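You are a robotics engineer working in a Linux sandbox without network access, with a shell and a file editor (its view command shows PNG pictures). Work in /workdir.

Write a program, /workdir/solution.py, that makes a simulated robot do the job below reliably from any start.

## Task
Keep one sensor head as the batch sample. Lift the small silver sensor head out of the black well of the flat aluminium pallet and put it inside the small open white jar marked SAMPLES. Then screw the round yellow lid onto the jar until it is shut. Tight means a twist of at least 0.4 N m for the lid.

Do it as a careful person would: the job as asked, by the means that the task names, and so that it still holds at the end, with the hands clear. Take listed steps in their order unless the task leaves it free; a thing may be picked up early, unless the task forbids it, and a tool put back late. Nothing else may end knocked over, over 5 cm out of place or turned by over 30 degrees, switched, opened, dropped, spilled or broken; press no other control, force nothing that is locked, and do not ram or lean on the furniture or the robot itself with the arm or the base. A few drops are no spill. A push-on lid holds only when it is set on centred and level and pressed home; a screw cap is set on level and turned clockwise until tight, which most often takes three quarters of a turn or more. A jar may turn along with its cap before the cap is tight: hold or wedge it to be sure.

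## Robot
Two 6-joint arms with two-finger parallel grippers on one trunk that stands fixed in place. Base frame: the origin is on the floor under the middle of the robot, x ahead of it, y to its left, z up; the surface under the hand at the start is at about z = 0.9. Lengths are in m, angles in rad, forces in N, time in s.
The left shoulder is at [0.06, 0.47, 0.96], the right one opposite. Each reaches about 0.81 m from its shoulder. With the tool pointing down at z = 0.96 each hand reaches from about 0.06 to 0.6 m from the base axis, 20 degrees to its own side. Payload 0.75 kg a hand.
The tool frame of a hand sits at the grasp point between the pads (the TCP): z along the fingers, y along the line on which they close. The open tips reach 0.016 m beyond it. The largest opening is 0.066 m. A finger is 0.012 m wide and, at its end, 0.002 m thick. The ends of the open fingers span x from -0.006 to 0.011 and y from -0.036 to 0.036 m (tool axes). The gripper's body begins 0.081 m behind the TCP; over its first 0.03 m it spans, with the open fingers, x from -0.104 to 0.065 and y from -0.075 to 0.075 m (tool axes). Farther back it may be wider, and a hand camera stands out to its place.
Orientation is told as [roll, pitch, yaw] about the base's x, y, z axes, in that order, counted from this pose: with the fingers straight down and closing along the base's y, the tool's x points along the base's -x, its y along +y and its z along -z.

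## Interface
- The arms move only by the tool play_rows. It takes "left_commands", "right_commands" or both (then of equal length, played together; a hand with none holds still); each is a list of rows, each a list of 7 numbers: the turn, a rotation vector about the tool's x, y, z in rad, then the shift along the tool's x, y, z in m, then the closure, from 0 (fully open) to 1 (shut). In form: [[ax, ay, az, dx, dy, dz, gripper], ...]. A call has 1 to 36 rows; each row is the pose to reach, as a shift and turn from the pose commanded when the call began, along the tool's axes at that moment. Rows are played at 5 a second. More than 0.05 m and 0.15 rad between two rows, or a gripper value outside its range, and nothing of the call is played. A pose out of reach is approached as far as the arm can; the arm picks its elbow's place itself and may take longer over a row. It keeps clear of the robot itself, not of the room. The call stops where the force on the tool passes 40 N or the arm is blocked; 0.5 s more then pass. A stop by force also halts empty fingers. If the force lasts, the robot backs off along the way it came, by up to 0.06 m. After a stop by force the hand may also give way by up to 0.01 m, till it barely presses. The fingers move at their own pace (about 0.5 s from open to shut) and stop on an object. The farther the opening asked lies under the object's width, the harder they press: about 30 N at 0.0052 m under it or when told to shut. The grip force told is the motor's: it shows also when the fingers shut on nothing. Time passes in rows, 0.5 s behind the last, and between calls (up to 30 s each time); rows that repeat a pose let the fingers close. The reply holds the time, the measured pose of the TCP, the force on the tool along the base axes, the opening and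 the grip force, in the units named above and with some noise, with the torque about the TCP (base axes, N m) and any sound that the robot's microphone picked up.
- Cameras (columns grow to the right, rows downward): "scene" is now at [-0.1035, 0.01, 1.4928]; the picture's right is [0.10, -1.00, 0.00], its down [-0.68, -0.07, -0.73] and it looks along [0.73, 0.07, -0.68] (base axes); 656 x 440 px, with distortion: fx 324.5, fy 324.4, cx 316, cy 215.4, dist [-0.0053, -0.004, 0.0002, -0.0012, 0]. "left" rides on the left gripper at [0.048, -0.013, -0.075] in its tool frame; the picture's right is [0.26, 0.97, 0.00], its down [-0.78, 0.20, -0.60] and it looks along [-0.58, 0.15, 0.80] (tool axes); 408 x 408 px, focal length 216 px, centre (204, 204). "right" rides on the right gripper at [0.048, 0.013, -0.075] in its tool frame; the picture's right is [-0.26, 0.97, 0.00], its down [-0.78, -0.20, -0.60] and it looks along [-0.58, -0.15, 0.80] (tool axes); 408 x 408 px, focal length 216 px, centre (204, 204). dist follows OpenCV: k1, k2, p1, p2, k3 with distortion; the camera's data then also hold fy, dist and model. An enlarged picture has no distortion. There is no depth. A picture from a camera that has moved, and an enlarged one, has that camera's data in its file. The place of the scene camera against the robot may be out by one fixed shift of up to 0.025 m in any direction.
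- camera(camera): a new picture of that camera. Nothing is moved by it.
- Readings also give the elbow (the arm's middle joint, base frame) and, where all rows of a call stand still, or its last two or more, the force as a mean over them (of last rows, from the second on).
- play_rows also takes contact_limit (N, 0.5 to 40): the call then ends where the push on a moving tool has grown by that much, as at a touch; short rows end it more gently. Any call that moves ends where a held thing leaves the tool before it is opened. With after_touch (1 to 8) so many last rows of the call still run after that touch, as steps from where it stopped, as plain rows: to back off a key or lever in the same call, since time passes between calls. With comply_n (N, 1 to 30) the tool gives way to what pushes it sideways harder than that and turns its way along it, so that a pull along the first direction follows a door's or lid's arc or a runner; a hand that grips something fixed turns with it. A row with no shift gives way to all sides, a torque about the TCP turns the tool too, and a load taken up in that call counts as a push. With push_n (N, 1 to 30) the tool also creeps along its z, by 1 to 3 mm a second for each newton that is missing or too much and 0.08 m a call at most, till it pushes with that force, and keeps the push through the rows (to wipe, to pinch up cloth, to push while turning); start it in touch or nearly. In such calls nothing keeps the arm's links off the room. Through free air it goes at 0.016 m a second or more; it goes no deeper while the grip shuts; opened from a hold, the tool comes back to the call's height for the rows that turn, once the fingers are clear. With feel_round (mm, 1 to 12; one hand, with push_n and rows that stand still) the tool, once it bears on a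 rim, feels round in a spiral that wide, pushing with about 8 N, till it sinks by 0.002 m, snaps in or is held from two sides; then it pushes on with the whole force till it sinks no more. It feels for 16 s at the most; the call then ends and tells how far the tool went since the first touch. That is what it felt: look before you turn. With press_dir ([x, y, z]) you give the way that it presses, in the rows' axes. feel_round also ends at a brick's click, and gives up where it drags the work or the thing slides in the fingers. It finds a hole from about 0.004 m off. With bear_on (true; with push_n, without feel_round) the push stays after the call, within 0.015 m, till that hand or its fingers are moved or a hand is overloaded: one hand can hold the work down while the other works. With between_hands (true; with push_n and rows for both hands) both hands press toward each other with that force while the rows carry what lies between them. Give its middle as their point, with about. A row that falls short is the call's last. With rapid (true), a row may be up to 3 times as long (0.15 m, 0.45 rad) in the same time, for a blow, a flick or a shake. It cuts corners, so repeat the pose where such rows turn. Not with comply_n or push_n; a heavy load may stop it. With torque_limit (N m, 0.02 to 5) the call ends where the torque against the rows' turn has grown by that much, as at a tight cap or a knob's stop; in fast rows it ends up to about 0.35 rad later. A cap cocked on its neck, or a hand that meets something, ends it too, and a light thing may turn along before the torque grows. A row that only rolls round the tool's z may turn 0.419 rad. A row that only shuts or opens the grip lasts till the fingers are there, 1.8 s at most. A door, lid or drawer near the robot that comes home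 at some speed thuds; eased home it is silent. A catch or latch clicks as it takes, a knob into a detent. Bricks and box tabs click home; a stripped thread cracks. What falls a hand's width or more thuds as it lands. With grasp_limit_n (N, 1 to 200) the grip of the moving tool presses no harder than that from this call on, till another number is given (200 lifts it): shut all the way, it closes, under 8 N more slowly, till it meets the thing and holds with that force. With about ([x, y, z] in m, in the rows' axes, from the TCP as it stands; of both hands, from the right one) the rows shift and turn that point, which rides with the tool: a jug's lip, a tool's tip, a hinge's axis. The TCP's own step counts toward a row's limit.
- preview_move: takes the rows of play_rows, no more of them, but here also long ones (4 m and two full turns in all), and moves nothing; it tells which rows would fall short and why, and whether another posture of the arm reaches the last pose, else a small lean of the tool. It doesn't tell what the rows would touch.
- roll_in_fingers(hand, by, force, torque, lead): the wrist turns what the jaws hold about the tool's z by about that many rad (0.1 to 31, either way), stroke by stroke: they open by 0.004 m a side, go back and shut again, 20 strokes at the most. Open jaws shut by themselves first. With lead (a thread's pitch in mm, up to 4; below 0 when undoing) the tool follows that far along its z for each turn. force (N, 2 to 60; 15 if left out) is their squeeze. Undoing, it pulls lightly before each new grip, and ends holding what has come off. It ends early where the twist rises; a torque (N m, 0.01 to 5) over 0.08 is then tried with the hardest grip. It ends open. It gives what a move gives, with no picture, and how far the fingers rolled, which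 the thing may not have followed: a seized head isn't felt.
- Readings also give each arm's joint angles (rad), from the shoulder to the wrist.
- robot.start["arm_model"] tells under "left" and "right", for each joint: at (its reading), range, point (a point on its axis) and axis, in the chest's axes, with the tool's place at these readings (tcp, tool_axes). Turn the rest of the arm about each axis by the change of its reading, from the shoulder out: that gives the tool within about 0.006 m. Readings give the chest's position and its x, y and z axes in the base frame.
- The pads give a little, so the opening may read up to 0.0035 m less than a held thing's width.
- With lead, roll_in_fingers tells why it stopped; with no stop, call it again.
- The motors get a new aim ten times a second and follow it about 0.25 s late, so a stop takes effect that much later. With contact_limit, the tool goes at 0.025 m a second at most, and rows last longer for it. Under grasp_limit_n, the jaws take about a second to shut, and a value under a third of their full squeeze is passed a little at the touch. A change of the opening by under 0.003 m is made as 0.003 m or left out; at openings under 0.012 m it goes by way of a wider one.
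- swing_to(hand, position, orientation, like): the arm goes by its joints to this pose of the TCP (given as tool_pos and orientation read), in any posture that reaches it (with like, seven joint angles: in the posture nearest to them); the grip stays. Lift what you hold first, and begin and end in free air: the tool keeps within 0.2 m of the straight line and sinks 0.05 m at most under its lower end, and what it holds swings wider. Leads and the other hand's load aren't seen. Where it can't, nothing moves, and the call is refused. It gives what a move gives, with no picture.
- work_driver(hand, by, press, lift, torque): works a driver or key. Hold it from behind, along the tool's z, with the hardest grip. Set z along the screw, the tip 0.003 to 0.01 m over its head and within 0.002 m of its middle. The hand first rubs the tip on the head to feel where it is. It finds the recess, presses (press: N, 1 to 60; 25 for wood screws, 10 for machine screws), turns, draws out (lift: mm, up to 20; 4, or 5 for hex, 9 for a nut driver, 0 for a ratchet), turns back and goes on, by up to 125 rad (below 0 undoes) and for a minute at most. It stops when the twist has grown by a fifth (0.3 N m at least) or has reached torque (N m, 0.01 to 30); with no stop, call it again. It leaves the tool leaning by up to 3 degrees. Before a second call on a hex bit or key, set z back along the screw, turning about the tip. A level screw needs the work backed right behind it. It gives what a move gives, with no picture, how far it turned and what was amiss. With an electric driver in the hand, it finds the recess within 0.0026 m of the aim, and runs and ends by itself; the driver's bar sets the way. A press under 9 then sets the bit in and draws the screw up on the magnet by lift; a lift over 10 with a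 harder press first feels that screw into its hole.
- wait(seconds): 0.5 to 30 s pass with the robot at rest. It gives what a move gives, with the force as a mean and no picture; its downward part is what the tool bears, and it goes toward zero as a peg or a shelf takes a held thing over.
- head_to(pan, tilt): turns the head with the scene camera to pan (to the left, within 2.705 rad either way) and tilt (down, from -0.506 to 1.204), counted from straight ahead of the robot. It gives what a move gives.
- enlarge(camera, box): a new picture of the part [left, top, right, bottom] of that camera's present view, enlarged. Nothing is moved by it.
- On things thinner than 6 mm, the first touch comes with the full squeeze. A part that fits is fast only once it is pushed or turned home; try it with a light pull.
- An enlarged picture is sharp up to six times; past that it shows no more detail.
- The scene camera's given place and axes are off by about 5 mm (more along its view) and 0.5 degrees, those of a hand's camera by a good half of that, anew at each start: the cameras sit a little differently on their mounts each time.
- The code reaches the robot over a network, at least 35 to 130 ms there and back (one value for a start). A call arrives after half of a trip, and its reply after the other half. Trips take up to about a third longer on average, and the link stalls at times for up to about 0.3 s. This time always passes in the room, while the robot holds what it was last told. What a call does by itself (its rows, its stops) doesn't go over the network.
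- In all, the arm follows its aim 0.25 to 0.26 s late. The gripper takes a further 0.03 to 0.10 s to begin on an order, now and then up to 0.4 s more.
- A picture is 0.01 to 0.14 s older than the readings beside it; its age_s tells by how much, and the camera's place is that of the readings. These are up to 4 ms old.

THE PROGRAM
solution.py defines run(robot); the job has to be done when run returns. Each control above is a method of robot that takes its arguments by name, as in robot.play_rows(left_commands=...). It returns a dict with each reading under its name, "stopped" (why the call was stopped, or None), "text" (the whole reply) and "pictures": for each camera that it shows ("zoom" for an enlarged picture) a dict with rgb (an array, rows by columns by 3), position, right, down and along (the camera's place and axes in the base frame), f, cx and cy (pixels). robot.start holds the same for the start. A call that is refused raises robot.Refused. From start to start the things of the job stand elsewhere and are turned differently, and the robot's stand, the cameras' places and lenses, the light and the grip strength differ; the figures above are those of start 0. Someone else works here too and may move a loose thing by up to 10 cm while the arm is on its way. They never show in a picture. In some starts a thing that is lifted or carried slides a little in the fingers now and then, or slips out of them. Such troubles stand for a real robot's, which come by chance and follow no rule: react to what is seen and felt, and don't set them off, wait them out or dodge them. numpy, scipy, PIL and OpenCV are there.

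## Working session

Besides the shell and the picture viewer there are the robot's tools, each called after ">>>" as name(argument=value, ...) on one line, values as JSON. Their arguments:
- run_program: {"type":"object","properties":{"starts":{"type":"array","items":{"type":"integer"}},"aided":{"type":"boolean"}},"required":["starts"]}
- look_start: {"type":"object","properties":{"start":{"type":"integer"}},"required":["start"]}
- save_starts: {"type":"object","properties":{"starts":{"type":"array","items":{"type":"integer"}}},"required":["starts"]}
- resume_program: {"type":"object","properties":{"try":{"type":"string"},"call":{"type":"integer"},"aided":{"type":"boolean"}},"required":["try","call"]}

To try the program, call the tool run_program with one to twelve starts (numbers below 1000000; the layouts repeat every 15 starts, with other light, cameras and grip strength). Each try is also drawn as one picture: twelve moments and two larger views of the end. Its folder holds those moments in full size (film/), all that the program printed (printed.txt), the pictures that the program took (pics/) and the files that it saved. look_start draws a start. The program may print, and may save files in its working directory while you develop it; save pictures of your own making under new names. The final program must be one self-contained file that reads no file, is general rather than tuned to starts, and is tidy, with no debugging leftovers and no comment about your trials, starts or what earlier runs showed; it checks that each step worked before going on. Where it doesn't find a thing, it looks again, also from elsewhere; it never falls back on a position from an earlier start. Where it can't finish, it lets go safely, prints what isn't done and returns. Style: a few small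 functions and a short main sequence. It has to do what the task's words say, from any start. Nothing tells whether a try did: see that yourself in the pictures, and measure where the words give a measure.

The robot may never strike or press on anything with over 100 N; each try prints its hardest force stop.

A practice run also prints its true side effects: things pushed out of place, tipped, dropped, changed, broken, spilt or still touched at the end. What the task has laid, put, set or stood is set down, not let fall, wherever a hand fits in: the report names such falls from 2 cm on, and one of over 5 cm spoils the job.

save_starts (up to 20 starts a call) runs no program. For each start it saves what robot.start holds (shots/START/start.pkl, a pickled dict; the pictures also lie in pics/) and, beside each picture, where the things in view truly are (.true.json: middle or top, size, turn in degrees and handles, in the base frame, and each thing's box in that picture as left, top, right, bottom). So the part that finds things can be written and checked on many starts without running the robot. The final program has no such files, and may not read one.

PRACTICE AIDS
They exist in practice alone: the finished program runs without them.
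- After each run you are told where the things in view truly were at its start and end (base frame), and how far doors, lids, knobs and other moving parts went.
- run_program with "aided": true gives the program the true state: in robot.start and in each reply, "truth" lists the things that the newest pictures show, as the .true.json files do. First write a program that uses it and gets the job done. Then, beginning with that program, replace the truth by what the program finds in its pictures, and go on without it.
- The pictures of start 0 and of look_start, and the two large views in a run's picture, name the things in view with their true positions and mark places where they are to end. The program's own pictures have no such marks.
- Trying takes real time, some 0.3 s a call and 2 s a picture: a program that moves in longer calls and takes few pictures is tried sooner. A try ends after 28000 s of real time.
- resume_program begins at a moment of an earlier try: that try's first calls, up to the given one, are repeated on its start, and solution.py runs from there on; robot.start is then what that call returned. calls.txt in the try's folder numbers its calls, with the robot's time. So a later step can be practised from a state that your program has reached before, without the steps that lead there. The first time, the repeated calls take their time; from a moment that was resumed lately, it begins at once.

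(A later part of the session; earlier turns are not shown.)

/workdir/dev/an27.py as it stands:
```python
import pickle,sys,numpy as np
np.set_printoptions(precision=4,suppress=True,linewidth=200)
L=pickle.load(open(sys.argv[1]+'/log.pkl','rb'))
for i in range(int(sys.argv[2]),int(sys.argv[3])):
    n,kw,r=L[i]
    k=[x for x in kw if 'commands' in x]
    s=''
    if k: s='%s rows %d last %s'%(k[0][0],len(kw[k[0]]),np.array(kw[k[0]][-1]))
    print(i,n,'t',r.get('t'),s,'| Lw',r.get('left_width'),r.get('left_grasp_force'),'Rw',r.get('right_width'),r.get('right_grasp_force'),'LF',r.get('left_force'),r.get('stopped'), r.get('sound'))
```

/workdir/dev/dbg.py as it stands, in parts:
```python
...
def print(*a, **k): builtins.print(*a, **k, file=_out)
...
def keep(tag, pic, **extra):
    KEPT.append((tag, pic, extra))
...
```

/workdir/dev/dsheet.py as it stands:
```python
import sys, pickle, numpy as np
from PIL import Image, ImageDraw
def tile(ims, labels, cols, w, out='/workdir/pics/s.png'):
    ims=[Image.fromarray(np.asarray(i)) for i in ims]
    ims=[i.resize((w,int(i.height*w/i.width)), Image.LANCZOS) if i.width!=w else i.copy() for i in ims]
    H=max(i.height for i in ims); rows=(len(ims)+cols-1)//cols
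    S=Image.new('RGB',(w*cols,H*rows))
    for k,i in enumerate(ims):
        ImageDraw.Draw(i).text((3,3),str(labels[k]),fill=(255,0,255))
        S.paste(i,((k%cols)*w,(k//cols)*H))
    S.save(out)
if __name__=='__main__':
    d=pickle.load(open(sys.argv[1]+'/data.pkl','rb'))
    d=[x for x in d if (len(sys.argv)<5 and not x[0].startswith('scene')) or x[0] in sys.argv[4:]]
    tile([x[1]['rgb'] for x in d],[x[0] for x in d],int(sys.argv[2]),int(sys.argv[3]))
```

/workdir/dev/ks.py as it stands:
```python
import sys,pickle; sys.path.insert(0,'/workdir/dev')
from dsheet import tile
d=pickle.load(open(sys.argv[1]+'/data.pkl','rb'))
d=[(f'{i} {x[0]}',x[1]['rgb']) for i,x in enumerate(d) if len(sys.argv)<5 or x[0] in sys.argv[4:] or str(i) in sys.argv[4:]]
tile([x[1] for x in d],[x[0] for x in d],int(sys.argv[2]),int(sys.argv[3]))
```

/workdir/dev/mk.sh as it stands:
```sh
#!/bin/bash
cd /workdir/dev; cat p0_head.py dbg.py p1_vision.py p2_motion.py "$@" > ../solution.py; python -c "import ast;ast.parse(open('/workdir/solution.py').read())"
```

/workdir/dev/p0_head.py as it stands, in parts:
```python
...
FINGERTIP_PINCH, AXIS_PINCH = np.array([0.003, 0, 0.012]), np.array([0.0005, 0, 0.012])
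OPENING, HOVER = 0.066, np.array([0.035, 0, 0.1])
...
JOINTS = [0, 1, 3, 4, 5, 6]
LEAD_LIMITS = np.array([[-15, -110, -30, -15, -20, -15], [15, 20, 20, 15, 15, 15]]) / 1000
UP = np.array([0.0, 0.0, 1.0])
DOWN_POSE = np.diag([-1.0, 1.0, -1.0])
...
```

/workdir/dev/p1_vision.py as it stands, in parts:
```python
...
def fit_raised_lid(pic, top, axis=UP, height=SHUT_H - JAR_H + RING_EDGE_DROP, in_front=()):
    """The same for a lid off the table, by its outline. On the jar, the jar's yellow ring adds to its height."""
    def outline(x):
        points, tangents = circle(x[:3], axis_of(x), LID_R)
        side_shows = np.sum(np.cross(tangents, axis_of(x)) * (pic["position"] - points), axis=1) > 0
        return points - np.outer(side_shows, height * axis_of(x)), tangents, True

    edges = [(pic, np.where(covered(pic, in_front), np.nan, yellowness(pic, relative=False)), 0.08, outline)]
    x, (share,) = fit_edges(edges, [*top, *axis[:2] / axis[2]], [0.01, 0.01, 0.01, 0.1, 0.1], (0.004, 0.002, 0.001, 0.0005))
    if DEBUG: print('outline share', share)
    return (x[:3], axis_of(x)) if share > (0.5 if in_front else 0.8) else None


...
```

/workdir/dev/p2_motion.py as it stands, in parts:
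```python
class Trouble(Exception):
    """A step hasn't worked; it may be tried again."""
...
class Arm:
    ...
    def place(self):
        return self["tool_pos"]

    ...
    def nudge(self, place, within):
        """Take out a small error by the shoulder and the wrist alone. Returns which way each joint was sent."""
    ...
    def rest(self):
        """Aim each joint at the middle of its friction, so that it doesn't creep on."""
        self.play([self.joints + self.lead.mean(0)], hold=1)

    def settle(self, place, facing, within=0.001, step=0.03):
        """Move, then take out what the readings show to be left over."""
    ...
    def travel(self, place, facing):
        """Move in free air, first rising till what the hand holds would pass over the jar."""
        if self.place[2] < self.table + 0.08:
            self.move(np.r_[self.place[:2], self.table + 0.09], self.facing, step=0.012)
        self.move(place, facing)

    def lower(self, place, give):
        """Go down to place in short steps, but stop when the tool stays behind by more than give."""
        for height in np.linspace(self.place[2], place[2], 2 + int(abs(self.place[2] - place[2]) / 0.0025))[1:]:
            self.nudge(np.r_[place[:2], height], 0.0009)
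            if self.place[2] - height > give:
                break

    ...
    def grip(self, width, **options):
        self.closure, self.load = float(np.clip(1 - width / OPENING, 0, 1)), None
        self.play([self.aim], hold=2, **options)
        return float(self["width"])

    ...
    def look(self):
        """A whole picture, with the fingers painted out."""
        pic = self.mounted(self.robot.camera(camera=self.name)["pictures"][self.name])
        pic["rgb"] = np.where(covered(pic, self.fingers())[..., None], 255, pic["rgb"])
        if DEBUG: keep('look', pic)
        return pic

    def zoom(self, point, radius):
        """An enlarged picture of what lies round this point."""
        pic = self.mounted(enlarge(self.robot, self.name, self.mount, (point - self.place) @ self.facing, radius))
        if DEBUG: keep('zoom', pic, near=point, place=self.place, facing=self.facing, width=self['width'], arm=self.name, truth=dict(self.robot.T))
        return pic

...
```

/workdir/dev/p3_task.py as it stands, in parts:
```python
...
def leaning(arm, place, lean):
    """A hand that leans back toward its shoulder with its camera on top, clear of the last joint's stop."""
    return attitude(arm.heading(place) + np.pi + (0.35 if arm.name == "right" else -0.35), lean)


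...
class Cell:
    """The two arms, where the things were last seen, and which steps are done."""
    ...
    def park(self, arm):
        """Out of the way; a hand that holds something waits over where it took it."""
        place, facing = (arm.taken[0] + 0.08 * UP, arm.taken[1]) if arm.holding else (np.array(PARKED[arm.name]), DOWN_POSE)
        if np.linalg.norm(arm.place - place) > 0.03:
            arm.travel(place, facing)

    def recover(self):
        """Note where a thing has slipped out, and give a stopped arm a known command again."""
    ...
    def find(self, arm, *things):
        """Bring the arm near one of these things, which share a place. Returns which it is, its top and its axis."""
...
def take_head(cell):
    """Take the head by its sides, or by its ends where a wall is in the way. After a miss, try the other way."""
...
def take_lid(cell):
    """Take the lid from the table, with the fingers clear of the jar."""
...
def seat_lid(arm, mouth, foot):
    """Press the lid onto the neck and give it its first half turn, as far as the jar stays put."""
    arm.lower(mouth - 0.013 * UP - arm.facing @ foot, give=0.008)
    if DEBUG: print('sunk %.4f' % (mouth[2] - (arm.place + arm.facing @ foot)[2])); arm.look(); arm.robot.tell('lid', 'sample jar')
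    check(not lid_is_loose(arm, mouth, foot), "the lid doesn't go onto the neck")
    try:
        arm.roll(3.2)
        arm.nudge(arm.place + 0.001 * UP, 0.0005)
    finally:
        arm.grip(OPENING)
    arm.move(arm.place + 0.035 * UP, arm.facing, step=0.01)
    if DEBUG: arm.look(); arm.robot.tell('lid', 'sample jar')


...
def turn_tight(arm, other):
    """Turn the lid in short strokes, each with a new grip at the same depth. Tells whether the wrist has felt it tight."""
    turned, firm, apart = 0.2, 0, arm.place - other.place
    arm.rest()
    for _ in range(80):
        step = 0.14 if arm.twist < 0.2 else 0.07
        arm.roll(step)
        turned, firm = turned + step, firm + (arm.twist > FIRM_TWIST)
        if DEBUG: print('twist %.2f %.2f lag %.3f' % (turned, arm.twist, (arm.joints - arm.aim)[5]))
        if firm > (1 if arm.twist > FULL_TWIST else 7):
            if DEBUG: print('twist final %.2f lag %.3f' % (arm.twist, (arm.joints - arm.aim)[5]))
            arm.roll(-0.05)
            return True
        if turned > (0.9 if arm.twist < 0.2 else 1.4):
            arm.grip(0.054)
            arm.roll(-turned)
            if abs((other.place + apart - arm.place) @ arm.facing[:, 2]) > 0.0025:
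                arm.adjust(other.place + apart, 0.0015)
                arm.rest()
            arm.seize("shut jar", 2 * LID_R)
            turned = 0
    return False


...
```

View /workdir/runs/030_start63/film.png

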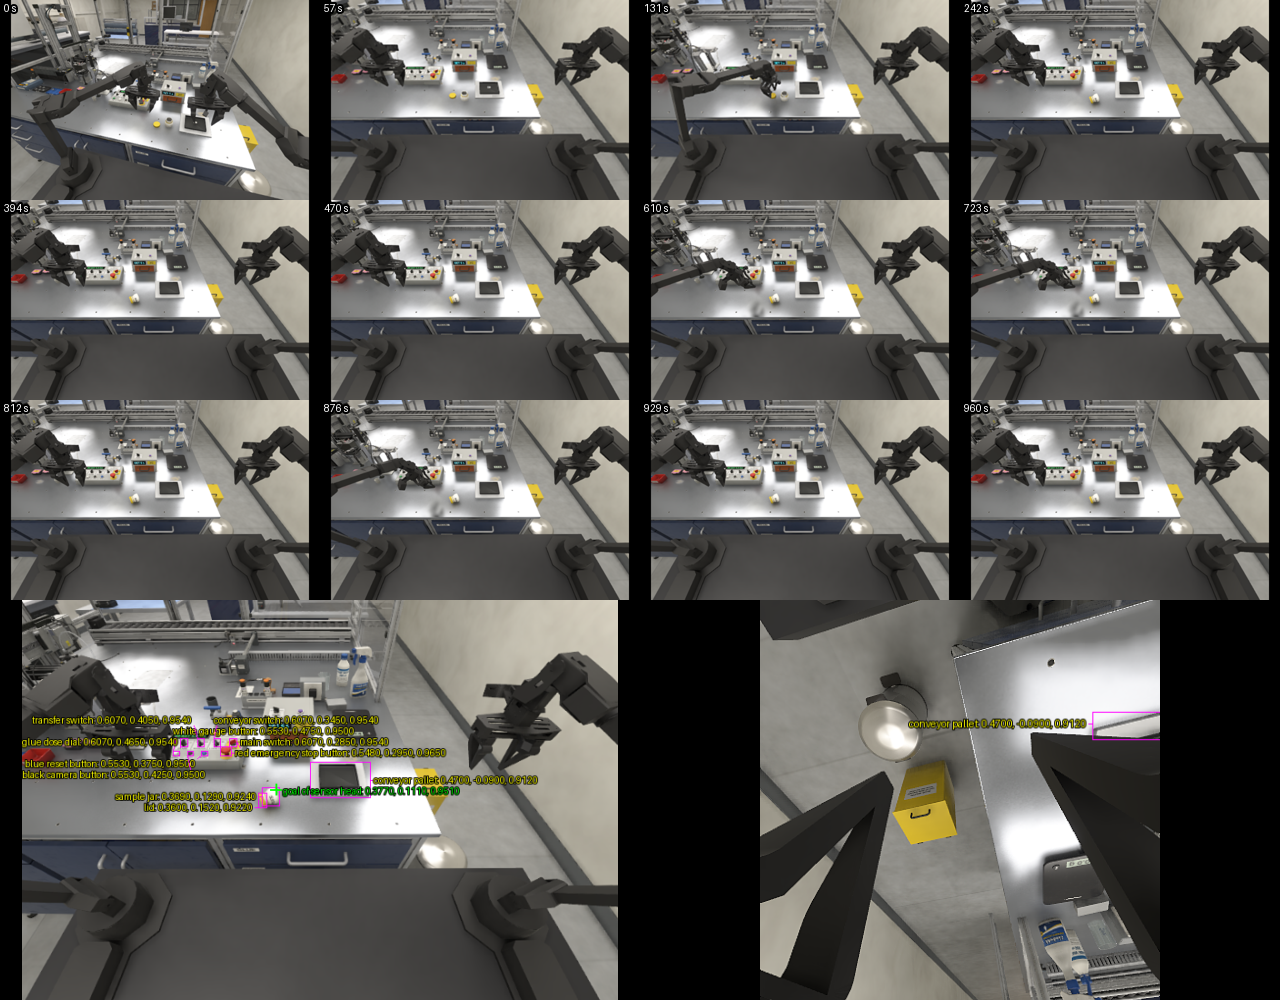

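```bash
cd /workdir; sed -n 180,204p runs/030_start63/dbg.txt | cut -c1-200; python dev/an27.py runs/030_start63 156 173 | cut -c1-200; python - <<'E'
import pickle
L=pickle.load(open('/workdir/runs/030_start63/log.pkl','rb'))
for i in range(158,172):
    r=L[i][2]
    print(i,r.get('left_tool_pos'),r.get('left_orientation'),r.get('left_moment'),[(t['name'][:3],t['centre'],t['tilt'],t['yaw']) for t in r.get('truth') or [] if t['name'] in('lid','sample jar')], [l for l in r['text'].split('\n') if 'sound' in l or 'thud' in l or 'click' in l])
E
n=$(grep -n "^STOP" runs/030_start64/dbg.txt | cut -d: -f1); sed -n "$((n-9)),$((n))p;$((n+22)),$((n+26))p" runs/030_start64/dbg.txt | cut -c1-200;  n=$(grep -n "^shift" runs/030_start64/dbg.txt | head -1| cut -d: -f1); sed -n "$((n-4)),$((n+16))p" runs/030_start64/dbg.txt | cut -c1-200
```

```text
   nd err [ 0.3 -0.7  0.2] step [ 0. -0.  3.] lead [  1  -7 -11  -2   5  -1] q5 1.63 Fz -7.2
   nd err [ 0.3 -0.8  0.2] step [ 0. -0.  4.] lead [  0  -8 -11  -2   8  -1] q5 1.63 Fz -3.6
   nd err [ 0.3 -0.7  0.1] step [ 0. -0.  4.] lead [  1  -7 -12  -2  13  -1] q5 1.63 Fz 1.9
   nd err [-1.4  1.3 -0.1] step [ 0. -0.  4.] lead [  1  -8 -12  -2   3   0] q5 1.63 Fz -3.8
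   nd err [-0.5  0.4  0.6] step [  4.  -0. -11.] lead [ 0 -6 -9 -1 -7  0] q5 1.65 Fz -2.9
   nd err [ 0.3 -0.7  0.3] step [ 6. -0. -3.] lead [  0  -5 -10  -1   3  -1] q5 1.64 Fz -5.6
   nd err [ 0.3 -0.7  2.5] step [ 5. -0.  4.] lead [ 1 -2 -8 -2  5  0] q5 1.63 Fz 3.4
   nd err [-0.1 -0.3  1.2] step [10. -0.  4.] lead [  0  -3 -10  -2   5  -1] q5 1.63 Fz -2.1
   nd err [-0.  -0.4  3.5] step [ 7. -0.  0.] lead [ 0  0 -9 -2  5 -1] q5 1.64 Fz 6.8
   nd err [ 0.1 -0.5  5.9] step [11. -0.  0.] lead [ 0  5 -8 -2  5 -1] q5 1.64 Fz -1.8
   nd err [ 0.2 -0.6  8.2] step [16. -0.  0.] lead [ 0  9 -7 -2  4 -1] q5 1.64 Fz 14.1
sunk 0.0048
   TRUE lid {'centre': [0.391, 0.071, 0.949], 'yaw': -55.0, 'tilt': 2, 'foot_top_z': [0.942, 0.956]}
   TRUE sample jar {'centre': [0.39, 0.071, 0.924], 'yaw': 94.0, 'tilt': 2, 'foot_top_z': [0.899, 0.95]}
  mv l t=177 to [0.3921 0.0745 0.9774] err [ 0.5 -0.5 -6.8] rot [11.  9. -2.] lead [  1 -23  -7  -2  -1   2] el 0.86 Fz -8.1 w 0.0429
   nd err [ 0.5 -0.2 -5.3] step [-13.   0.   0.] lead [  0 -53 -10   1   1   2] q5 1.69 Fz -5.6
   nd err [ 0.8 -0.3 -0.3] step [-10.   0.   0.] lead [  0 -54  -9   0   2   2] q5 1.69 Fz -7.2
hidden jar shares [0.   0.22]
off [-0.0006  0.0006 -0.0085] [ 0.0015 -0.0013  0.0174]
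   nd err [ 0.7 -0.6  2.8] step [5. 0. 4.] lead [ -1 -16 -11   1   6   2] q5 1.69 Fz -0.1
   nd err [ 0.6 -0.6  5.1] step [10.  0.  5.] lead [ -1 -12 -12   1   6   2] q5 1.68 Fz 4.8
   nd err [ 0.4 -0.5  3.1] step [-2. -0. -0.] lead [  0 -46 -10   0   8   0] q5 1.69 Fz 5.9
  mv l t=191 to [0.3907 0.0764 1.017 ] err [-0.4  0.2 -1.5] rot [-5. -1. -3.] lead [  0 -14 -29   0  16   6] el 0.76 Fz -10.4 w 0.0659
   TRUE lid {'centre': [0.36, 0.152, 0.922], 'yaw': -139.0, 'tilt': 95, 'foot_top_z': [0.895, 0.95]}
   TRUE sample jar {'centre': [0.369, 0.129, 0.924], 'yaw': -175.0, 'tilt': 95, 'foot_top_z': [0.891, 0.958]}
156 play_rows t 171.9 l rows 2 last [-0.0029 -0.0078 -0.0001 -0.0007  0.0002  0.0022  1.    ] | Lw 0.0429 24.3 Rw 0.0655 0.0 LF [-1.3, 0.8, 3.4] None None
157 play_rows t 172.9 l rows 2 last [-0.0025 -0.0068 -0.0001 -0.0002 -0.      0.0029  1.    ] | Lw 0.0429 24.1 Rw 0.0655 0.0 LF [-10.7, 13.0, -2.1] None None
158 play_rows t 173.9 l rows 2 last [-0.0013 -0.0036 -0.0001  0.0001 -0.0001  0.002   1.    ] | Lw 0.0429 23.8 Rw 0.0655 0.1 LF [0.6, -0.3, 6.8] None None
159 play_rows t 174.9 l rows 2 last [-0.0018 -0.0048 -0.0001  0.0002 -0.0001  0.0027  1.    ] | Lw 0.0429 24.4 Rw 0.0655 0.0 LF [-15.8, 19.6, -1.8] None None
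160 play_rows t 175.9 l rows 2 last [-0.0019 -0.005  -0.0001  0.0002 -0.0001  0.0028  1.    ] | Lw 0.0429 23.8 Rw 0.0655 0.0 LF [3.7, -5.6, 14.1] None None
161 camera t None  | Lw None None Rw None None LF None None None
162 play_rows t 177.3 l rows 4 last [ 0.0082  0.022  -0.0005 -0.0003  0.0008 -0.0239  1.    ] | Lw 0.0429 23.2 Rw 0.0655 0.1 LF [-13.8, 17.6, -8.1] None None
163 play_rows t 178.3 l rows 2 last [ 0.012   0.0324  0.0009 -0.0018  0.0011 -0.0178  1.    ] | Lw 0.0429 24.2 Rw 0.0655 0.0 LF [6.4, -6.8, -5.6] None None
164 play_rows t 179.3 l rows 2 last [ 0.0035  0.0095  0.0003 -0.0005  0.0003 -0.0053  1.    ] | Lw 0.0429 23.7 Rw 0.0655 0.1 LF [3.1, -2.8, -7.2] None None
165 enlarge t None  | Lw None None Rw None None LF None None None
166 play_rows t 180.5 l rows 2 last [-0.0131 -0.0352 -0.0009  0.0009 -0.0009  0.0186  1.    ] | Lw 0.0429 23.9 Rw 0.0655 0.1 LF [-0.4, 2.4, -0.1] None None
167 play_rows t 181.4 l rows 2 last [-0.0008 -0.002  -0.0001  0.0004 -0.0002  0.0019  1.    ] | Lw 0.0429 24.0 Rw 0.0655 0.2 LF [5.5, -6.9, 4.8] None None
168 play_rows t 186.8 l rows 24 last [-0.0025  0.     -3.0832  0.0002 -0.     -0.      1.    ] | Lw 0.0429 23.2 Rw 0.0655 0.1 LF [-5.5, 6.9, -2.0] None None
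169 play_rows t 187.8 l rows 2 last [-0.0165 -0.0375  0.0011  0.002  -0.0015 -0.0211  1.    ] | Lw 0.0429 24.2 Rw 0.0655 0.1 LF [21.4, -24.6, 5.9] None None
170 play_rows t 189.3 l rows 3 last [0. 0. 0. 0. 0. 0. 0.] | Lw 0.0659 0.0 Rw 0.0655 0.0 LF [12.6, -13.6, -0.9] None None
171 play_rows t 191.1 l rows 6 last [ 0.0068  0.0156 -0.0032  0.0025 -0.0018 -0.0225  0.    ] | Lw 0.0659 0.1 Rw 0.0655 0.0 LF [-13.4, 14.5, -10.4] None None
172 camera t None  | Lw None None Rw None None LF None None None
158 [0.3919, 0.0747, 0.9635] [0.049, -0.052, 1.924] [0.34, 0.24, -0.01] [('sam', [0.39, 0.072, 0.925], 2, 94.0), ('lid', [0.391, 0.071, 0.949], 2, -55.0)] []
159 [0.392, 0.0746, 0.9635] [0.049, -0.052, 1.924] [-0.38, -0.33, 0.02] [('sam', [0.39, 0.071, 0.925], 2, 94.0), ('lid', [0.391, 0.071, 0.949], 2, -55.0)] []
160 [0.3921, 0.0745, 0.9634] [0.049, -0.052, 1.924] [0.34, 0.26, 0.0] [('sam', [0.39, 0.071, 0.924], 2, 94.0), ('lid', [0.391, 0.071, 0.949], 2, -55.0)] []
161 None None None [('sam', [0.39, 0.071, 0.924], 2, 94.0), ('lid', [0.391, 0.071, 0.949], 2, -55.0)] []
162 [0.3926, 0.074, 0.9706] [0.054, -0.065, 1.921] [-0.44, -0.27, -0.06] [('sam', [0.39, 0.071, 0.932], 3, 94.0), ('lid', [0.391, 0.07, 0.956], 3, -55.0)] []
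163 [0.3926, 0.0743, 0.9721] [0.05, -0.063, 1.921] [-0.26, -0.1, -0.02] [('sam', [0.391, 0.071, 0.933], 3, 94.0), ('lid', [0.391, 0.07, 0.958], 3, -55.0)] []
164 [0.3929, 0.0742, 0.9771] [0.047, -0.052, 1.922] [-0.27, -0.33, 0.02] [('sam', [0.391, 0.071, 0.938], 2, 94.0), ('lid', [0.392, 0.07, 0.963], 2, -55.0)] []
165 None None None [('sam', [0.391, 0.071, 0.938], 2, 94.0), ('lid', [0.392, 0.07, 0.963], 2, -55.0)] []
166 [0.3928, 0.0739, 0.9774] [0.045, -0.05, 1.921] [-0.21, -0.05, -0.02] [('sam', [0.391, 0.071, 0.939], 2, 94.0), ('lid', [0.392, 0.07, 0.963], 2, -55.0)] []
167 [0.3927, 0.0739, 0.9773] [0.045, -0.05, 1.921] [0.27, 0.35, -0.05] [('sam', [0.391, 0.071, 0.938], 2, 94.0), ('lid', [0.392, 0.07, 0.963], 2, -55.0)] []
168 [0.3926, 0.0737, 0.9775] [-0.049, 0.049, -1.271] [0.05, 0.02, 0.03] [('sam', [0.39, 0.073, 0.939], 4, -88.0), ('lid', [0.391, 0.071, 0.963], 4, 122.0)] []
169 [0.393, 0.0732, 0.9816] [-0.045, 0.035, -1.276] [0.29, 0.24, 0.01] [('sam', [0.391, 0.072, 0.943], 3, -89.0), ('lid', [0.392, 0.07, 0.967], 3, 121.0)] []
170 [0.3932, 0.0735, 0.982] [-0.043, 0.035, -1.276] [-0.23, -0.08, 0.03] [('sam', [0.369, 0.129, 0.925], 95, -174.0), ('lid', [0.359, 0.151, 0.922], 95, -137.0)] []
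171 [0.3903, 0.0766, 1.0155] [-0.043, 0.03, -1.279] [-0.3, -0.39, 0.04] [('sam', [0.369, 0.129, 0.924], 95, -175.0), ('lid', [0.36, 0.152, 0.922], 95, -139.0)] []
  mv l t=160 to [0.3865 0.0642 0.9794] err [-0.3  0.7 -6.4] rot [13.  7.  5.] lead [ -2 -47  -1   4  -3   7] el 0.92 Fz 6.3 w 0.0655
   nd err [-0.4  0.8 -3.6] step [-12.   0.  -4.] lead [ -2 -54   0   2  -9   3] q5 1.61 Fz -8.2
   nd err [ 0.7 -0.9  2.7] step [-7.  0. -5.] lead [ -2 -47  -4   1   2   2] q5 1.61 Fz 4.7
   nd err [-1.3  1.5 -1.4] step [5. 0. 6.] lead [-2 -6 -5  1  2  0] q5 1.60 Fz -3.8
   nd err [-0.9  1.2 -2.5] step [ -0.  -0. -10.] lead [-2 -8 -5  1 -6  0] q5 1.61 Fz -2.7
outline share 1.0
sight left shut jar [0.3858 0.0649 0.9531] axis [-0.0303  0.0275  0.9992] rel [ 0.0002 -0.0005 -0.0238]
  mv l t=165 to [0.3859 0.0644 0.9611] err [ 0.9 -0.  -0.5] rot [-5. -5.  1.] lead [  3 -43  -9   2   5  -2] el 0.99 Fz 4.0 w 0.0655
  mv l t=168 to [0.3858 0.0648 0.9648] err [ 1.6 -2.4  3.9] rot [-11.  -4.  -0.] lead [ 4 -9 -9 -2 -1  1] el 0.96 Fz -7.8 w 0.0429
STOP left t: 170.5
  mv l t=174 to [0.3922 0.0923 1.0203] err [-0.8 -0.2 10.3] rot [-20. -23.   8.] lead [  1  16 -16   3  10  -3] el 0.92 Fz -10.1 w 0.0659
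TROUBLE: stopped in row 7 (left hand): the held thing left the tool; the commanded pose is now the measured one
   TRUE lid {'centre': [0.388, 0.087, 0.947], 'yaw': 164.0, 'tilt': 0, 'foot_top_z': [0.941, 0.953]}
   TRUE sample jar {'centre': [0.388, 0.087, 0.924], 'yaw': 161.0, 'tilt': 0, 'foot_top_z': [0.9, 0.948]}
   TRUE sensor head {'centre': [0.387, 0.092, 0.909], 'yaw': -155.0, 'tilt': 0, 'foot_top_z': [0.904, 0.914]}
  mv l t=311 to [0.3611 0.1618 1.0201] err [-1.2  1.1  2.4] rot [-5. -2. -1.] lead [ -2 -32  -3   0  -1   5] el 1.86 Fz 3.5 w 0.0659
lid score 0.9691515
outline share 0.9666666666666667
sight left shut jar [0.3846 0.0868 0.948 ] axis [ 0.0011 -0.0309  0.9995] rel [ 0.0247 -0.0761 -0.0745]
shift shut jar [ 0.0078 -0.0302  0.    ] left
  mv l t=312 to [0.3563 0.1638 1.015 ] err [1.  0.6 0.7] rot [ 4. -2.  1.] lead [  3 -33   1   5  -5  -4] el 1.88 Fz 3.9 w 0.0659
lid score 0.9649848
outline share 0.9666666666666667
sight left shut jar [0.3847 0.0866 0.9482] axis [-0.001  -0.0264  0.9996] rel [ 0.0274 -0.0778 -0.0675]
  mv l t=314 to [0.3629 0.1457 1.0334] err [ 0.2 -1.6  3.7] rot [-8.  4. -2.] lead [  5  -6 -12  -9   1   9] el 1.54 Fz -8.1 w 0.0659
outline share 0.7777777777777778
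lid score 0.98470986
outline share 0.7888888888888889
TROUBLE: the shut jar has been moved
   TRUE lid {'centre': [0.39, 0.09, 0.946], 'yaw': 36.0, 'tilt': 0, 'foot_top_z': [0.94, 0.952]}
   TRUE sample jar {'centre': [0.39, 0.09, 0.924], 'yaw': 158.0, 'tilt': 0, 'foot_top_z': [0.9, 0.948]}
   TRUE sensor head {'centre': [0.387, 0.092, 0.909], 'yaw': -155.0, 'tilt': 0, 'foot_top_z': [0.904, 0.914]}
== return_jar 280
  mv l t=316 to [0.3563 0.1637 1.0152] err [ 0.4  0.9 -0.9] rot [ 3. -1. -5.] lead [  0 -34   0  -1  -6   4] el 1.88 Fz 4.6 w 0.0659
lid score 0.9564204
outline share 0.9888888888888889
```

```bash
cd /workdir; cat > dev/an29.py <<'E'
import sys,glob,re,numpy as np
np.set_printoptions(precision=1,suppress=True,linewidth=200)
V=lambda s:np.array([float(x) for x in s.split()])
R={}
for run in sorted(sum([glob.glob('/workdir/runs/%s_*'%a) for a in sys.argv[1:]],[])):
    arm=None; el=0
    for l in open(run+'/dbg.txt'):
        if l.startswith('  mv'): arm=l[5]; el=float(l.split('el ')[1].split()[0])
        if l.startswith('   nd'):
            e,s,ld=[V(x) for x in re.findall(r'\[(.*?)\]',l)]
            if s[0] and abs(e[2])<0.4*abs(s[0])*0.4: R.setdefault((arm,'down' if s[0]>0 else 'up'),[]).append((ld[1],el,run[-7:]))
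for k,v in sorted(R.items()):
    a=np.array([x[0] for x in v]); print(k,len(a),np.percentile(a,[0,1,5,25,50,75,95,99,100]))
    by={}
    for x in v: by.setdefault(x[2],[]).append(x[0])
    print('   per start median',np.sort([np.median(b) for b in by.values()]))
E
python dev/an29.py 024 027 028 030; python - <<'E'
import pickle,sys
sys.path.insert(0,'/workdir/dev')
K=pickle.load(open('/workdir/runs/030_start64/data.pkl','rb'))
print(len(K),[(i,k[0]) for i,k in enumerate(K)][55:85])
E
```

```text
('l', 'down') 268 [-18. -12.  -9.  -6.  -4.  -2.   0.   2.   9.]
   per start median [-7.5 -7.  -7.  -7.  -7.  -6.  -6.  -6.  -5.5 -5.5 -5.5 -5.  -5.  -5.  -4.5 -4.5 -4.  -4.  -4.  -4.  -4.  -4.  -4.  -4.  -3.5 -3.5 -3.5 -3.5 -3.  -3.  -2.5 -2.5 -2.  -2.  -2.   0.   0. ]
('l', 'up') 102 [-58. -57. -55. -48. -45. -41. -37. -34. -32.]
   per start median [-54.  -52.  -51.  -50.5 -50.  -49.5 -49.  -48.5 -48.  -48.  -47.5 -47.5 -47.  -46.5 -46.5 -46.  -45.5 -45.5 -45.  -45.  -44.5 -44.5 -43.5 -43.5 -43.  -43.  -42.  -41.  -41.  -41.  -39.  -38.  -38.
 -37. ]
('r', 'down') 136 [-11.  -10.7  -9.   -6.   -4.5  -2.    1.2   3.7   6. ]
   per start median [-10.5  -9.   -8.5  -8.5  -8.   -7.   -7.   -6.5  -6.5  -6.5  -6.   -5.5  -5.   -5.   -5.   -5.   -5.   -4.5  -4.   -4.   -4.   -4.   -4.   -4.   -3.5  -3.5  -3.5  -3.   -3.   -3.   -2.5  -2.   -2.
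  -2.   -1.5  -1.   -0.5   1. ]
('r', 'up') 36 [-54.  -53.3 -52.  -50.  -44.  -43.  -38.2 -33.4 -32. ]
   per start median [-51.5 -50.  -50.  -49.5 -48.  -45.  -44.5 -44.  -43.5 -43.  -43.  -42.  -39.  -39.  -39.  -37.5]
135 [(55, 'zoom'), (56, 'look'), (57, 'zoom'), (58, 'zoom'), (59, 'zoom'), (60, 'zoom'), (61, 'zoom'), (62, 'zoom'), (63, 'look'), (64, 'look'), (65, 'look'), (66, 'zoom'), (67, 'look'), (68, 'zoom'), (69, 'zoom'), (70, 'look'), (71, 'zoom'), (72, 'look'), (73, 'look'), (74, 'scene'), (75, 'look'), (76, 'zoom'), (77, 'look'), (78, 'zoom'), (79, 'zoom'), (80, 'look'), (81, 'zoom'), (82, 'look'), (83, 'look'), (84, 'scene')]
```

```bash
cd /workdir; python dev/ks.py runs/030_start64 4 330 67 68 69 70 71 76 78 81; grep -h "outline share" runs/030_*/dbg.txt runs/028_*/dbg.txt | awk '{printf "%.2f\n",$3}' | sort | uniq -c | paste -sd' ' | sed 's/  */ /g'
```

```text
 1 0.00 1 0.60 1 0.62 2 0.63 11 0.64 9 0.66 2 0.67 2 0.68 1 0.74 4 0.76 2 0.77 2 0.78 2 0.79 1 0.82 1 0.84 1 0.87 3 0.88 2 0.89 2 0.90 1 0.91 9 0.92 5 0.94 13 0.96 17 0.97 23 0.98 19 0.99 67 1.00
```

View /workdir/pics/s.png

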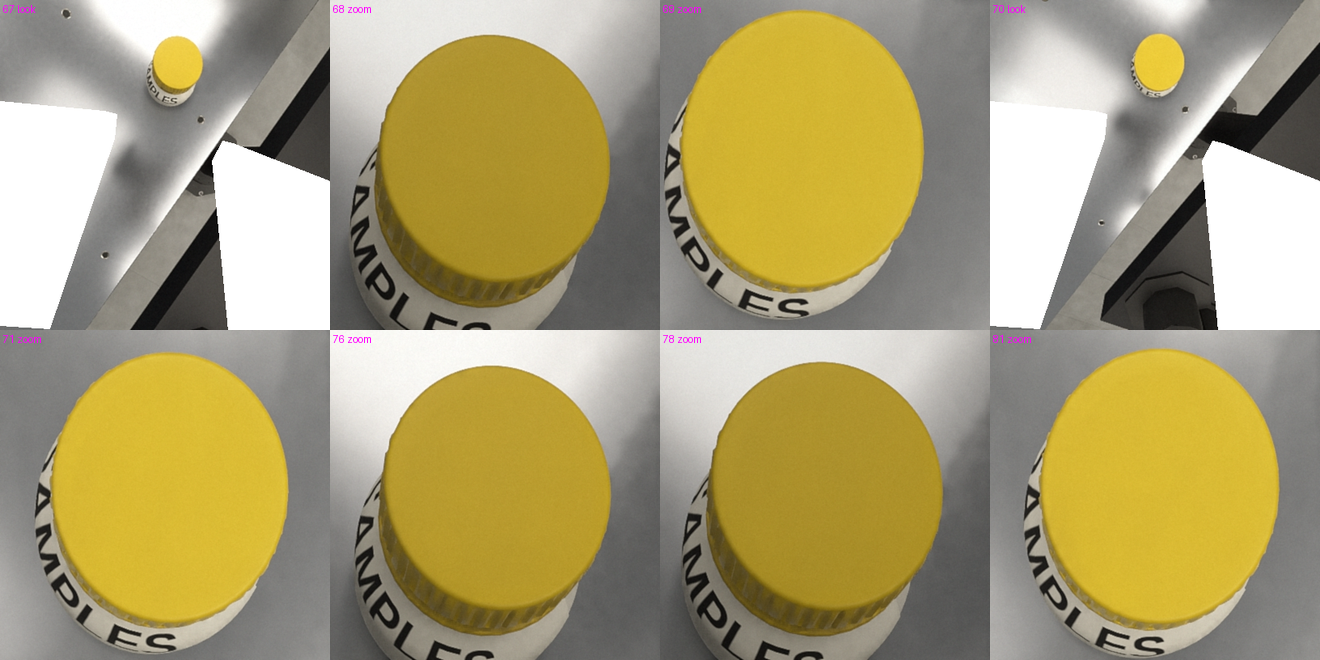

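```bash
cd /workdir/dev; python - <<'E'
def rep(a,b):
    global s
    assert s.count(a)==1,(a,s.count(a))
    s=s.replace(a,b)
s=open('p0_head.py').read()
rep('''LEAD_LIMITS = np.array([[-15, -110, -30, -15, -20, -15], [15, 20, 20, 15, 15, 15]]) / 1000
''','''# How far a joint's aim may lead it (rad): the least and the most, for turning down and up in angle.
LEAD_LIMITS = np.array([[[-15, -110, -30, -15, -20, -15], [-15, -10, -30, -15, -20, -15]],
                        [[15, -15, 20, 15, 15, 15], [15, 20, 20, 15, 15, 15]]]) / 1000
''')
open('p0_head.py','w').write(s)
s=open('p1_vision.py').read()
rep("share > (0.5 if in_front else 0.8)","share > 0.5")
open('p1_vision.py','w').write(s)
s=open('p2_motion.py').read()
rep('''but stop when the tool stays behind by more than give."""''','''but stop when the shoulder presses and the tool stays behind by more than give."""''')
rep('''            if self.place[2] - height > give:
''','''            if self.place[2] - height > give and (self.aim - self.joints)[1] > 0.006:
''')
open('p2_motion.py','w').write(s)
s=open('p3_task.py').read()
rep('''        arm.nudge(arm.place + 0.001 * UP, 0.0005)
''','''        arm.rest()
''')
open('p3_task.py','w').write(s)
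E
cat > x5.py <<'E'

def main(robot):
    import time
    rng = np.random.default_rng(int(robot.start['left_tool_pos'][0] * 1e6) % 9999)
    cell = Cell(robot)
    arm = cell.right
    cell.find(arm, "jar")
    jar, pallet = cell.tops['jar'].copy(), cell.tops['pallet'].copy()
    def truth(n): return robot.T[n]
    for k in range(7):
        try:
            t = truth('sensor head'); c = np.array(t['centre'])
            if k == 0:
                take_head(cell)
            else:
                top = np.r_[c[:2] + off[:2], t['foot_top_z'][0] + off[2] + 0.007]
                facing = leaning(arm, top, 0.5)
                arm.travel(top - facing @ HOVER, facing); robot.T = dict(robot.T)
                p = arm.look(); keep('far', p, near=top, true=dict(t), table=arm.table)
                for gap in (0.04, 0.017):
                    arm.settle(top + gap * UP - facing @ FINGERTIP_PINCH, facing, within=0.003, step=0.015)
                    keep('near', arm.zoom(top, 0.03), near=top, true=dict(t), table=arm.table, width=arm['width'], place=arm.place, facing=arm.facing)
                arm.lower(top - 0.004 * UP - facing @ FINGERTIP_PINCH, give=0.002)
                if arm.grip(0) < 0.005: arm.grip(OPENING); raise Trouble('miss')
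                arm.load = 'sensor head'
            if k == 0: off = arm.place + arm.facing @ FINGERTIP_PINCH + 0.003 * UP - np.r_[c[:2], 0.926]; print('off', off)
            f = rng.uniform(0.0, 0.75); spot = pallet + f * (jar - pallet) + [rng.uniform(-0.02, 0.0), 0, 0]
            facing = leaning(arm, spot, 0.55)
            arm.travel(np.r_[spot[:2], rng.uniform(0.99, 1.02)], facing)
            pinch = arm.place + arm.facing @ FINGERTIP_PINCH
            arm.grip(arm['width'] + 0.006); arm.grip(OPENING); arm.look(); robot.camera(camera='scene')
            t = truth('sensor head'); print('DROP head', 'from', pinch.round(3), 'lands', (np.array(t['centre']) - pinch)[:2].round(3), 'tilt', t['tilt'], 'z', t['foot_top_z'])
            if t['foot_top_z'][0] < 0.89: break
        except Trouble as e:
            print('TROUBLE', e); cell.recover()
    cell.park(arm); arm = cell.left
    lid = cell.tops['lid'].copy()
    for k in range(4):
        try:
            take_lid(cell)
            spot = lid + [-0.01, 0.01, 0]
            arm.travel(np.r_[spot[:2], rng.uniform(0.99, 1.04)], arm.facing)
            pinch = arm.place; arm.grip(arm['width'] + 0.006); arm.grip(OPENING); arm.look(); robot.camera(camera='scene')
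            t = truth('lid'); print('DROP lid', 'from', pinch.round(3), 'lands', (np.array(t['centre']) - pinch)[:2].round(3), 'tilt', t['tilt'], 'z', t['foot_top_z'])
            if t['tilt'] > 20: break
        except Trouble as e:
            print('TROUBLE', e); cell.recover()
E
./mk.sh p3_task.py x5.py
```

```text
(no output)
```

>>> run_program(starts=[2,7,10,12], aided=true)

```text
start 2: the program ran to its end; ended at 261 s after 243 calls; force stops 1, the hardest at 40 N; side effects: pallet was pushed out of place; picture: runs/031_start2/film.png
truly, at the start (base frame, m): sensor head middle [0.47, -0.04, 0.921], turned -90.0 degrees; sample jar middle [0.321, 0.133, 0.924], turned -148.0 degrees; lid middle [0.41, 0.2, 0.906], turned -90.0 degrees; red emergency stop button middle [0.548, 0.345, 0.965], slid to 0.0 (shut 0.0, open 0.006); blue reset button middle [0.553, 0.425, 0.95], slid to -0.0 (shut 0.0, open 0.003); main switch middle [0.607, 0.335, 0.954], turned to 90.0 degrees (shut 0.0, open 90.0); black camera button middle [0.553, 0.475, 0.95], slid to -0.0 (shut 0.0, open 0.003); conveyor switch middle [0.607, 0.395, 0.954], turned to 0.0 degrees (shut 0.0, open 70.0); transfer switch middle [0.607, 0.455, 0.954], turned to 0.0 degrees (shut 0.0, open 70.0); white gauge button middle [0.553, 0.525, 0.95], slid to -0.0 (shut 0.0, open 0.003); glue dose dial middle [0.607, 0.515, 0.954], turned to 55.0 degrees (shut 0.0, open 110.0); conveyor pallet middle [0.47, -0.04, 0.912], turned -90.0 degrees
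truly, at the end (base frame, m): sensor head middle [0.355, 0.069, 0.917], turned 139.0 degrees; sample jar middle [0.321, 0.133, 0.924], turned -148.0 degrees; lid middle [0.399, 0.197, 0.906], turned -95.0 degrees; red emergency stop button middle [0.548, 0.345, 0.965], slid to 0.0 (shut 0.0, open 0.006); conveyor pallet middle [0.416, -0.011, 0.912], turned -107.0 degrees; main switch middle [0.607, 0.335, 0.954], turned to 90.0 degrees (shut 0.0, open 90.0); blue reset button middle [0.553, 0.425, 0.95], slid to -0.0 (shut 0.0, open 0.003); conveyor switch middle [0.607, 0.395, 0.954], turned to 0.0 degrees (shut 0.0, open 70.0); cure time dial middle [0.72, 0.18, 1.019], turned to 0.0 degrees (shut 0.0, open 110.0); top right drawer middle [0.427, 0.032, 0.748], slid to 0.0 (shut 0.0, open 0.36); black camera button middle [0.553, 0.475, 0.95], slid to -0.0 (shut 0.0, open 0.003); curing drawer middle [0.71, 0.135, 0.927], slid to 0.0 (shut 0.0, open 0.115); transfer switch middle [0.607, 0.455, 0.954], turned to 0.0 degrees (shut 0.0, open 70.0); white gauge button middle [0.553, 0.525, 0.95], slid to -0.0 (shut 0.0, open 0.003); glue dose dial middle [0.607, 0.515, 0.954], turned to 55.0 degrees (shut 0.0, open 110.0); green glue button middle [0.553, 0.575, 0.95], slid to -0.0 (shut 0.0, open 0.003)
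truly, parts that move: red emergency stop button slides from 0 (shut) to 6 (open) mm: 0 at the start, 0 to 0 on the way, 0 at the end; blue reset button slides from 0 (shut) to 3 (open) mm: -0 at the start, -0 to -0 on the way, -0 at the end; main switch turns from 0 (shut) to 90 (open) degrees: 90 at the start, 90 to 90 on the way, 90 at the end; black camera button slides from 0 (shut) to 3 (open) mm: -0 at the start, -0 to -0 on the way, -0 at the end; conveyor switch turns from 0 (shut) to 70 (open) degrees: 0 at the start, 0 to 0 on the way, 0 at the end; transfer switch turns from 0 (shut) to 70 (open) degrees: 0 at the start, 0 to 0 on the way, 0 at the end; white gauge button slides from 0 (shut) to 3 (open) mm: -0 at the start, -0 to -0 on the way, -0 at the end; glue dose dial turns from 0 (shut) to 110 (open) degrees: 55 at the start, 55 to 55 on the way, 55 at the end

start 7: the program ran to its end; ended at 282 s after 253 calls; force stops 0; side effects: sample jar tipped; sample jar was pushed out of place; picture: runs/031_start7/film.png
truly, at the start (base frame, m): sensor head middle [0.47, -0.09, 0.921], turned -90.0 degrees; sample jar middle [0.329, 0.076, 0.924], turned 95.0 degrees; lid middle [0.41, 0.15, 0.906], turned -90.0 degrees; conveyor pallet middle [0.47, -0.09, 0.912], turned -90.0 degrees; red emergency stop button middle [0.548, 0.295, 0.965], slid to 0.0 (shut 0.0, open 0.006); top right drawer middle [0.427, -0.018, 0.748], slid to 0.0 (shut 0.0, open 0.36); main switch middle [0.607, 0.285, 0.954], turned to 90.0 degrees (shut 0.0, open 90.0); blue reset button middle [0.553, 0.375, 0.95], slid to -0.0 (shut 0.0, open 0.003)
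truly, at the end (base frame, m): sensor head middle [0.412, -0.009, 0.905], turned -103.0 degrees; sample jar middle [0.256, 0.056, 0.923], turned -107.0 degrees; lid middle [0.394, 0.157, 0.906], turned -113.0 degrees; red emergency stop button middle [0.548, 0.295, 0.965], slid to 0.0 (shut 0.0, open 0.006); main switch middle [0.607, 0.285, 0.954], turned to 90.0 degrees (shut 0.0, open 90.0); blue reset button middle [0.553, 0.375, 0.95], slid to -0.0 (shut 0.0, open 0.003); conveyor switch middle [0.607, 0.345, 0.954], turned to 0.0 degrees (shut 0.0, open 70.0); conveyor pallet middle [0.485, -0.113, 0.912], turned -110.0 degrees; top right drawer middle [0.427, -0.018, 0.748], slid to 0.0 (shut 0.0, open 0.36); black camera button middle [0.553, 0.425, 0.95], slid to -0.0 (shut 0.0, open 0.003); cure time dial middle [0.72, 0.13, 1.019], turned to 0.0 degrees (shut 0.0, open 110.0); transfer switch middle [0.607, 0.405, 0.954], turned to 0.0 degrees (shut 0.0, open 70.0); curing drawer middle [0.71, 0.085, 0.927], slid to 0.0 (shut 0.0, open 0.115); purple start button middle [0.72, 0.04, 1.015], slid to -0.0 (shut 0.0, open 0.003); white gauge button middle [0.553, 0.475, 0.95], slid to -0.0 (shut 0.0, open 0.003); glue dose dial middle [0.607, 0.465, 0.954], turned to 55.0 degrees (shut 0.0, open 110.0)
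truly, parts that move: red emergency stop button slides from 0 (shut) to 6 (open) mm: 0 at the start, 0 to 0 on the way, 0 at the end; top right drawer slides from 0 (shut) to 360 (open) mm: 0 at the start, 0 to 0 on the way, 0 at the end; main switch turns from 0 (shut) to 90 (open) degrees: 90 at the start, 90 to 90 on the way, 90 at the end; blue reset button slides from 0 (shut) to 3 (open) mm: -0 at the start, -0 to -0 on the way, -0 at the end; black camera button slides from 0 (shut) to 3 (open) mm: -0 at the start, -0 to -0 on the way, -0 at the end; white gauge button slides from 0 (shut) to 3 (open) mm: -0 at the start, -0 to -0 on the way, -0 at the end; green glue button slides from 0 (shut) to 3 (open) mm: -0 at the start, -0 to -0 on the way, -0 at the end; conveyor switch turns from 0 (shut) to 70 (open) degrees: 0 at the start, 0 to 0 on the way, 0 at the end

start 10: the program crashed; ended at 23 s after 28 calls; force stops 0; side effects: part was dragged, not carried; picture: runs/031_start10/film.png
truly, at the start (base frame, m): sensor head middle [0.52, -0.09, 0.921], turned -90.0 degrees; sample jar middle [0.408, 0.067, 0.924], turned -173.0 degrees; lid middle [0.46, 0.15, 0.906], turned -90.0 degrees; red emergency stop button middle [0.598, 0.295, 0.965], slid to 0.0 (shut 0.0, open 0.006); conveyor pallet middle [0.52, -0.09, 0.912], turned -90.0 degrees; blue reset button middle [0.603, 0.375, 0.95], slid to -0.0 (shut 0.0, open 0.003); main switch middle [0.657, 0.285, 0.954], turned to 90.0 degrees (shut 0.0, open 90.0); conveyor switch middle [0.657, 0.345, 0.954], turned to 0.0 degrees (shut 0.0, open 70.0)
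truly, at the end (base frame, m): sensor head middle [0.562, -0.08, 0.921], turned -90.0 degrees; sample jar middle [0.408, 0.067, 0.924], turned -173.0 degrees; conveyor pallet middle [0.52, -0.09, 0.912], turned -90.0 degrees; top right drawer middle [0.477, -0.018, 0.748], slid to 0.0 (shut 0.0, open 0.36); lid middle [0.46, 0.15, 0.906], turned -90.0 degrees; purple start button middle [0.77, 0.04, 1.015], slid to -0.0 (shut 0.0, open 0.003); curing drawer middle [0.76, 0.085, 0.927], slid to 0.0 (shut 0.0, open 0.115); cure time dial middle [0.77, 0.13, 1.019], turned to 0.0 degrees (shut 0.0, open 110.0); bench scale middle [0.85, -0.18, 0.909], turned -90.0 degrees; red emergency stop button middle [0.598, 0.295, 0.965], slid to 0.0 (shut 0.0, open 0.006); blue reset button middle [0.603, 0.375, 0.95], slid to -0.0 (shut 0.0, open 0.003); black camera button middle [0.603, 0.425, 0.95], slid to -0.0 (shut 0.0, open 0.003); white gauge button middle [0.603, 0.475, 0.95], slid to -0.0 (shut 0.0, open 0.003); middle right drawer middle [0.47, -0.018, 0.583], slid to 0.0 (shut 0.0, open 0.36); green glue button middle [0.603, 0.525, 0.95], slid to -0.0 (shut 0.0, open 0.003); main switch middle [0.657, 0.285, 0.954], turned to 90.0 degrees (shut 0.0, open 90.0)
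truly, parts that move: red emergency stop button slides from 0 (shut) to 6 (open) mm: 0 at the start, 0 to 0 on the way, 0 at the end; blue reset button slides from 0 (shut) to 3 (open) mm: -0 at the start, -0 to -0 on the way, -0 at the end; main switch turns from 0 (shut) to 90 (open) degrees: 90 at the start, 90 to 90 on the way, 90 at the end; conveyor switch turns from 0 (shut) to 70 (open) degrees: 0 at the start, 0 to 0 on the way, 0 at the end; white gauge button slides from 0 (shut) to 3 (open) mm: -0 at the start, -0 to -0 on the way, -0 at the end; green glue button slides from 0 (shut) to 3 (open) mm: -0 at the start, -0 to -0 on the way, -0 at the end; transfer switch turns from 0 (shut) to 70 (open) degrees: 0 at the start, 0 to 0 on the way, 0 at the end; shuttle switch turns from 0 (shut) to 70 (open) degrees: 0 at the start, 0 to 0 on the way, 0 at the end
Traceback (most recent call last):
  File "solution.py", line 78, in run
    main(robot)
    ~~~~^^^^^^^
  File "solution.py", line 1121, in main
    top = np.r_[c[:2] + off[:2], t['foot_top_z'][0] + off[2] + 0.007]
                        ^^^
UnboundLocalError: cannot access local variable 'off' where it is not associated with a value

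start 12: the program ran to its end; ended at 245 s after 215 calls; force stops 0; side effects: none; picture: runs/031_start12/film.png
truly, at the start (base frame, m): sensor head middle [0.47, -0.04, 0.921], turned -90.0 degrees; sample jar middle [0.317, 0.106, 0.924], turned -80.0 degrees; lid middle [0.41, 0.2, 0.906], turned -90.0 degrees; red emergency stop button middle [0.548, 0.345, 0.965], slid to 0.0 (shut 0.0, open 0.006); blue reset button middle [0.553, 0.425, 0.95], slid to -0.0 (shut 0.0, open 0.003); main switch middle [0.607, 0.335, 0.954], turned to 90.0 degrees (shut 0.0, open 90.0); black camera button middle [0.553, 0.475, 0.95], slid to -0.0 (shut 0.0, open 0.003); conveyor switch middle [0.607, 0.395, 0.954], turned to 0.0 degrees (shut 0.0, open 70.0); transfer switch middle [0.607, 0.455, 0.954], turned to 0.0 degrees (shut 0.0, open 70.0); glue dose dial middle [0.607, 0.515, 0.954], turned to 55.0 degrees (shut 0.0, open 110.0); green glue button middle [0.553, 0.575, 0.95], slid to -0.0 (shut 0.0, open 0.003); conveyor pallet middle [0.47, -0.04, 0.912], turned -90.0 degrees; cure time dial middle [0.72, 0.18, 1.019], turned to 0.0 degrees (shut 0.0, open 110.0)
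truly, at the end (base frame, m): sensor head middle [0.345, 0.059, 0.905], turned -84.0 degrees; sample jar middle [0.317, 0.106, 0.924], turned -80.0 degrees; lid middle [0.403, 0.203, 0.906], turned -89.0 degrees; red emergency stop button middle [0.548, 0.345, 0.965], slid to 0.0 (shut 0.0, open 0.006); conveyor pallet middle [0.453, -0.01, 0.912], turned -87.0 degrees; main switch middle [0.607, 0.335, 0.954], turned to 90.0 degrees (shut 0.0, open 90.0); blue reset button middle [0.553, 0.425, 0.95], slid to -0.0 (shut 0.0, open 0.003); conveyor switch middle [0.607, 0.395, 0.954], turned to 0.0 degrees (shut 0.0, open 70.0); top right drawer middle [0.427, 0.032, 0.748], slid to 0.0 (shut 0.0, open 0.36); black camera button middle [0.553, 0.475, 0.95], slid to -0.0 (shut 0.0, open 0.003); cure time dial middle [0.72, 0.18, 1.019], turned to 0.0 degrees (shut 0.0, open 110.0); curing drawer middle [0.71, 0.135, 0.927], slid to 0.0 (shut 0.0, open 0.115); transfer switch middle [0.607, 0.455, 0.954], turned to 0.0 degrees (shut 0.0, open 70.0); purple start button middle [0.72, 0.09, 1.015], slid to -0.0 (shut 0.0, open 0.003); white gauge button middle [0.553, 0.525, 0.95], slid to -0.0 (shut 0.0, open 0.003); glue dose dial middle [0.607, 0.515, 0.954], turned to 55.0 degrees (shut 0.0, open 110.0)
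truly, parts that move: red emergency stop button slides from 0 (shut) to 6 (open) mm: 0 at the start, 0 to 0 on the way, 0 at the end; blue reset button slides from 0 (shut) to 3 (open) mm: -0 at the start, -0 to -0 on the way, -0 at the end; main switch turns from 0 (shut) to 90 (open) degrees: 90 at the start, 90 to 90 on the way, 90 at the end; black camera button slides from 0 (shut) to 3 (open) mm: -0 at the start, -0 to -0 on the way, -0 at the end; conveyor switch turns from 0 (shut) to 70 (open) degrees: 0 at the start, 0 to 0 on the way, 0 at the end; transfer switch turns from 0 (shut) to 70 (open) degrees: 0 at the start, 0 to 0 on the way, 0 at the end; glue dose dial turns from 0 (shut) to 110 (open) degrees: 55 at the start, 55 to 55 on the way, 55 at the end; green glue button slides from 0 (shut) to 3 (open) mm: -0 at the start, -0 to -0 on the way, -0 at the end
```

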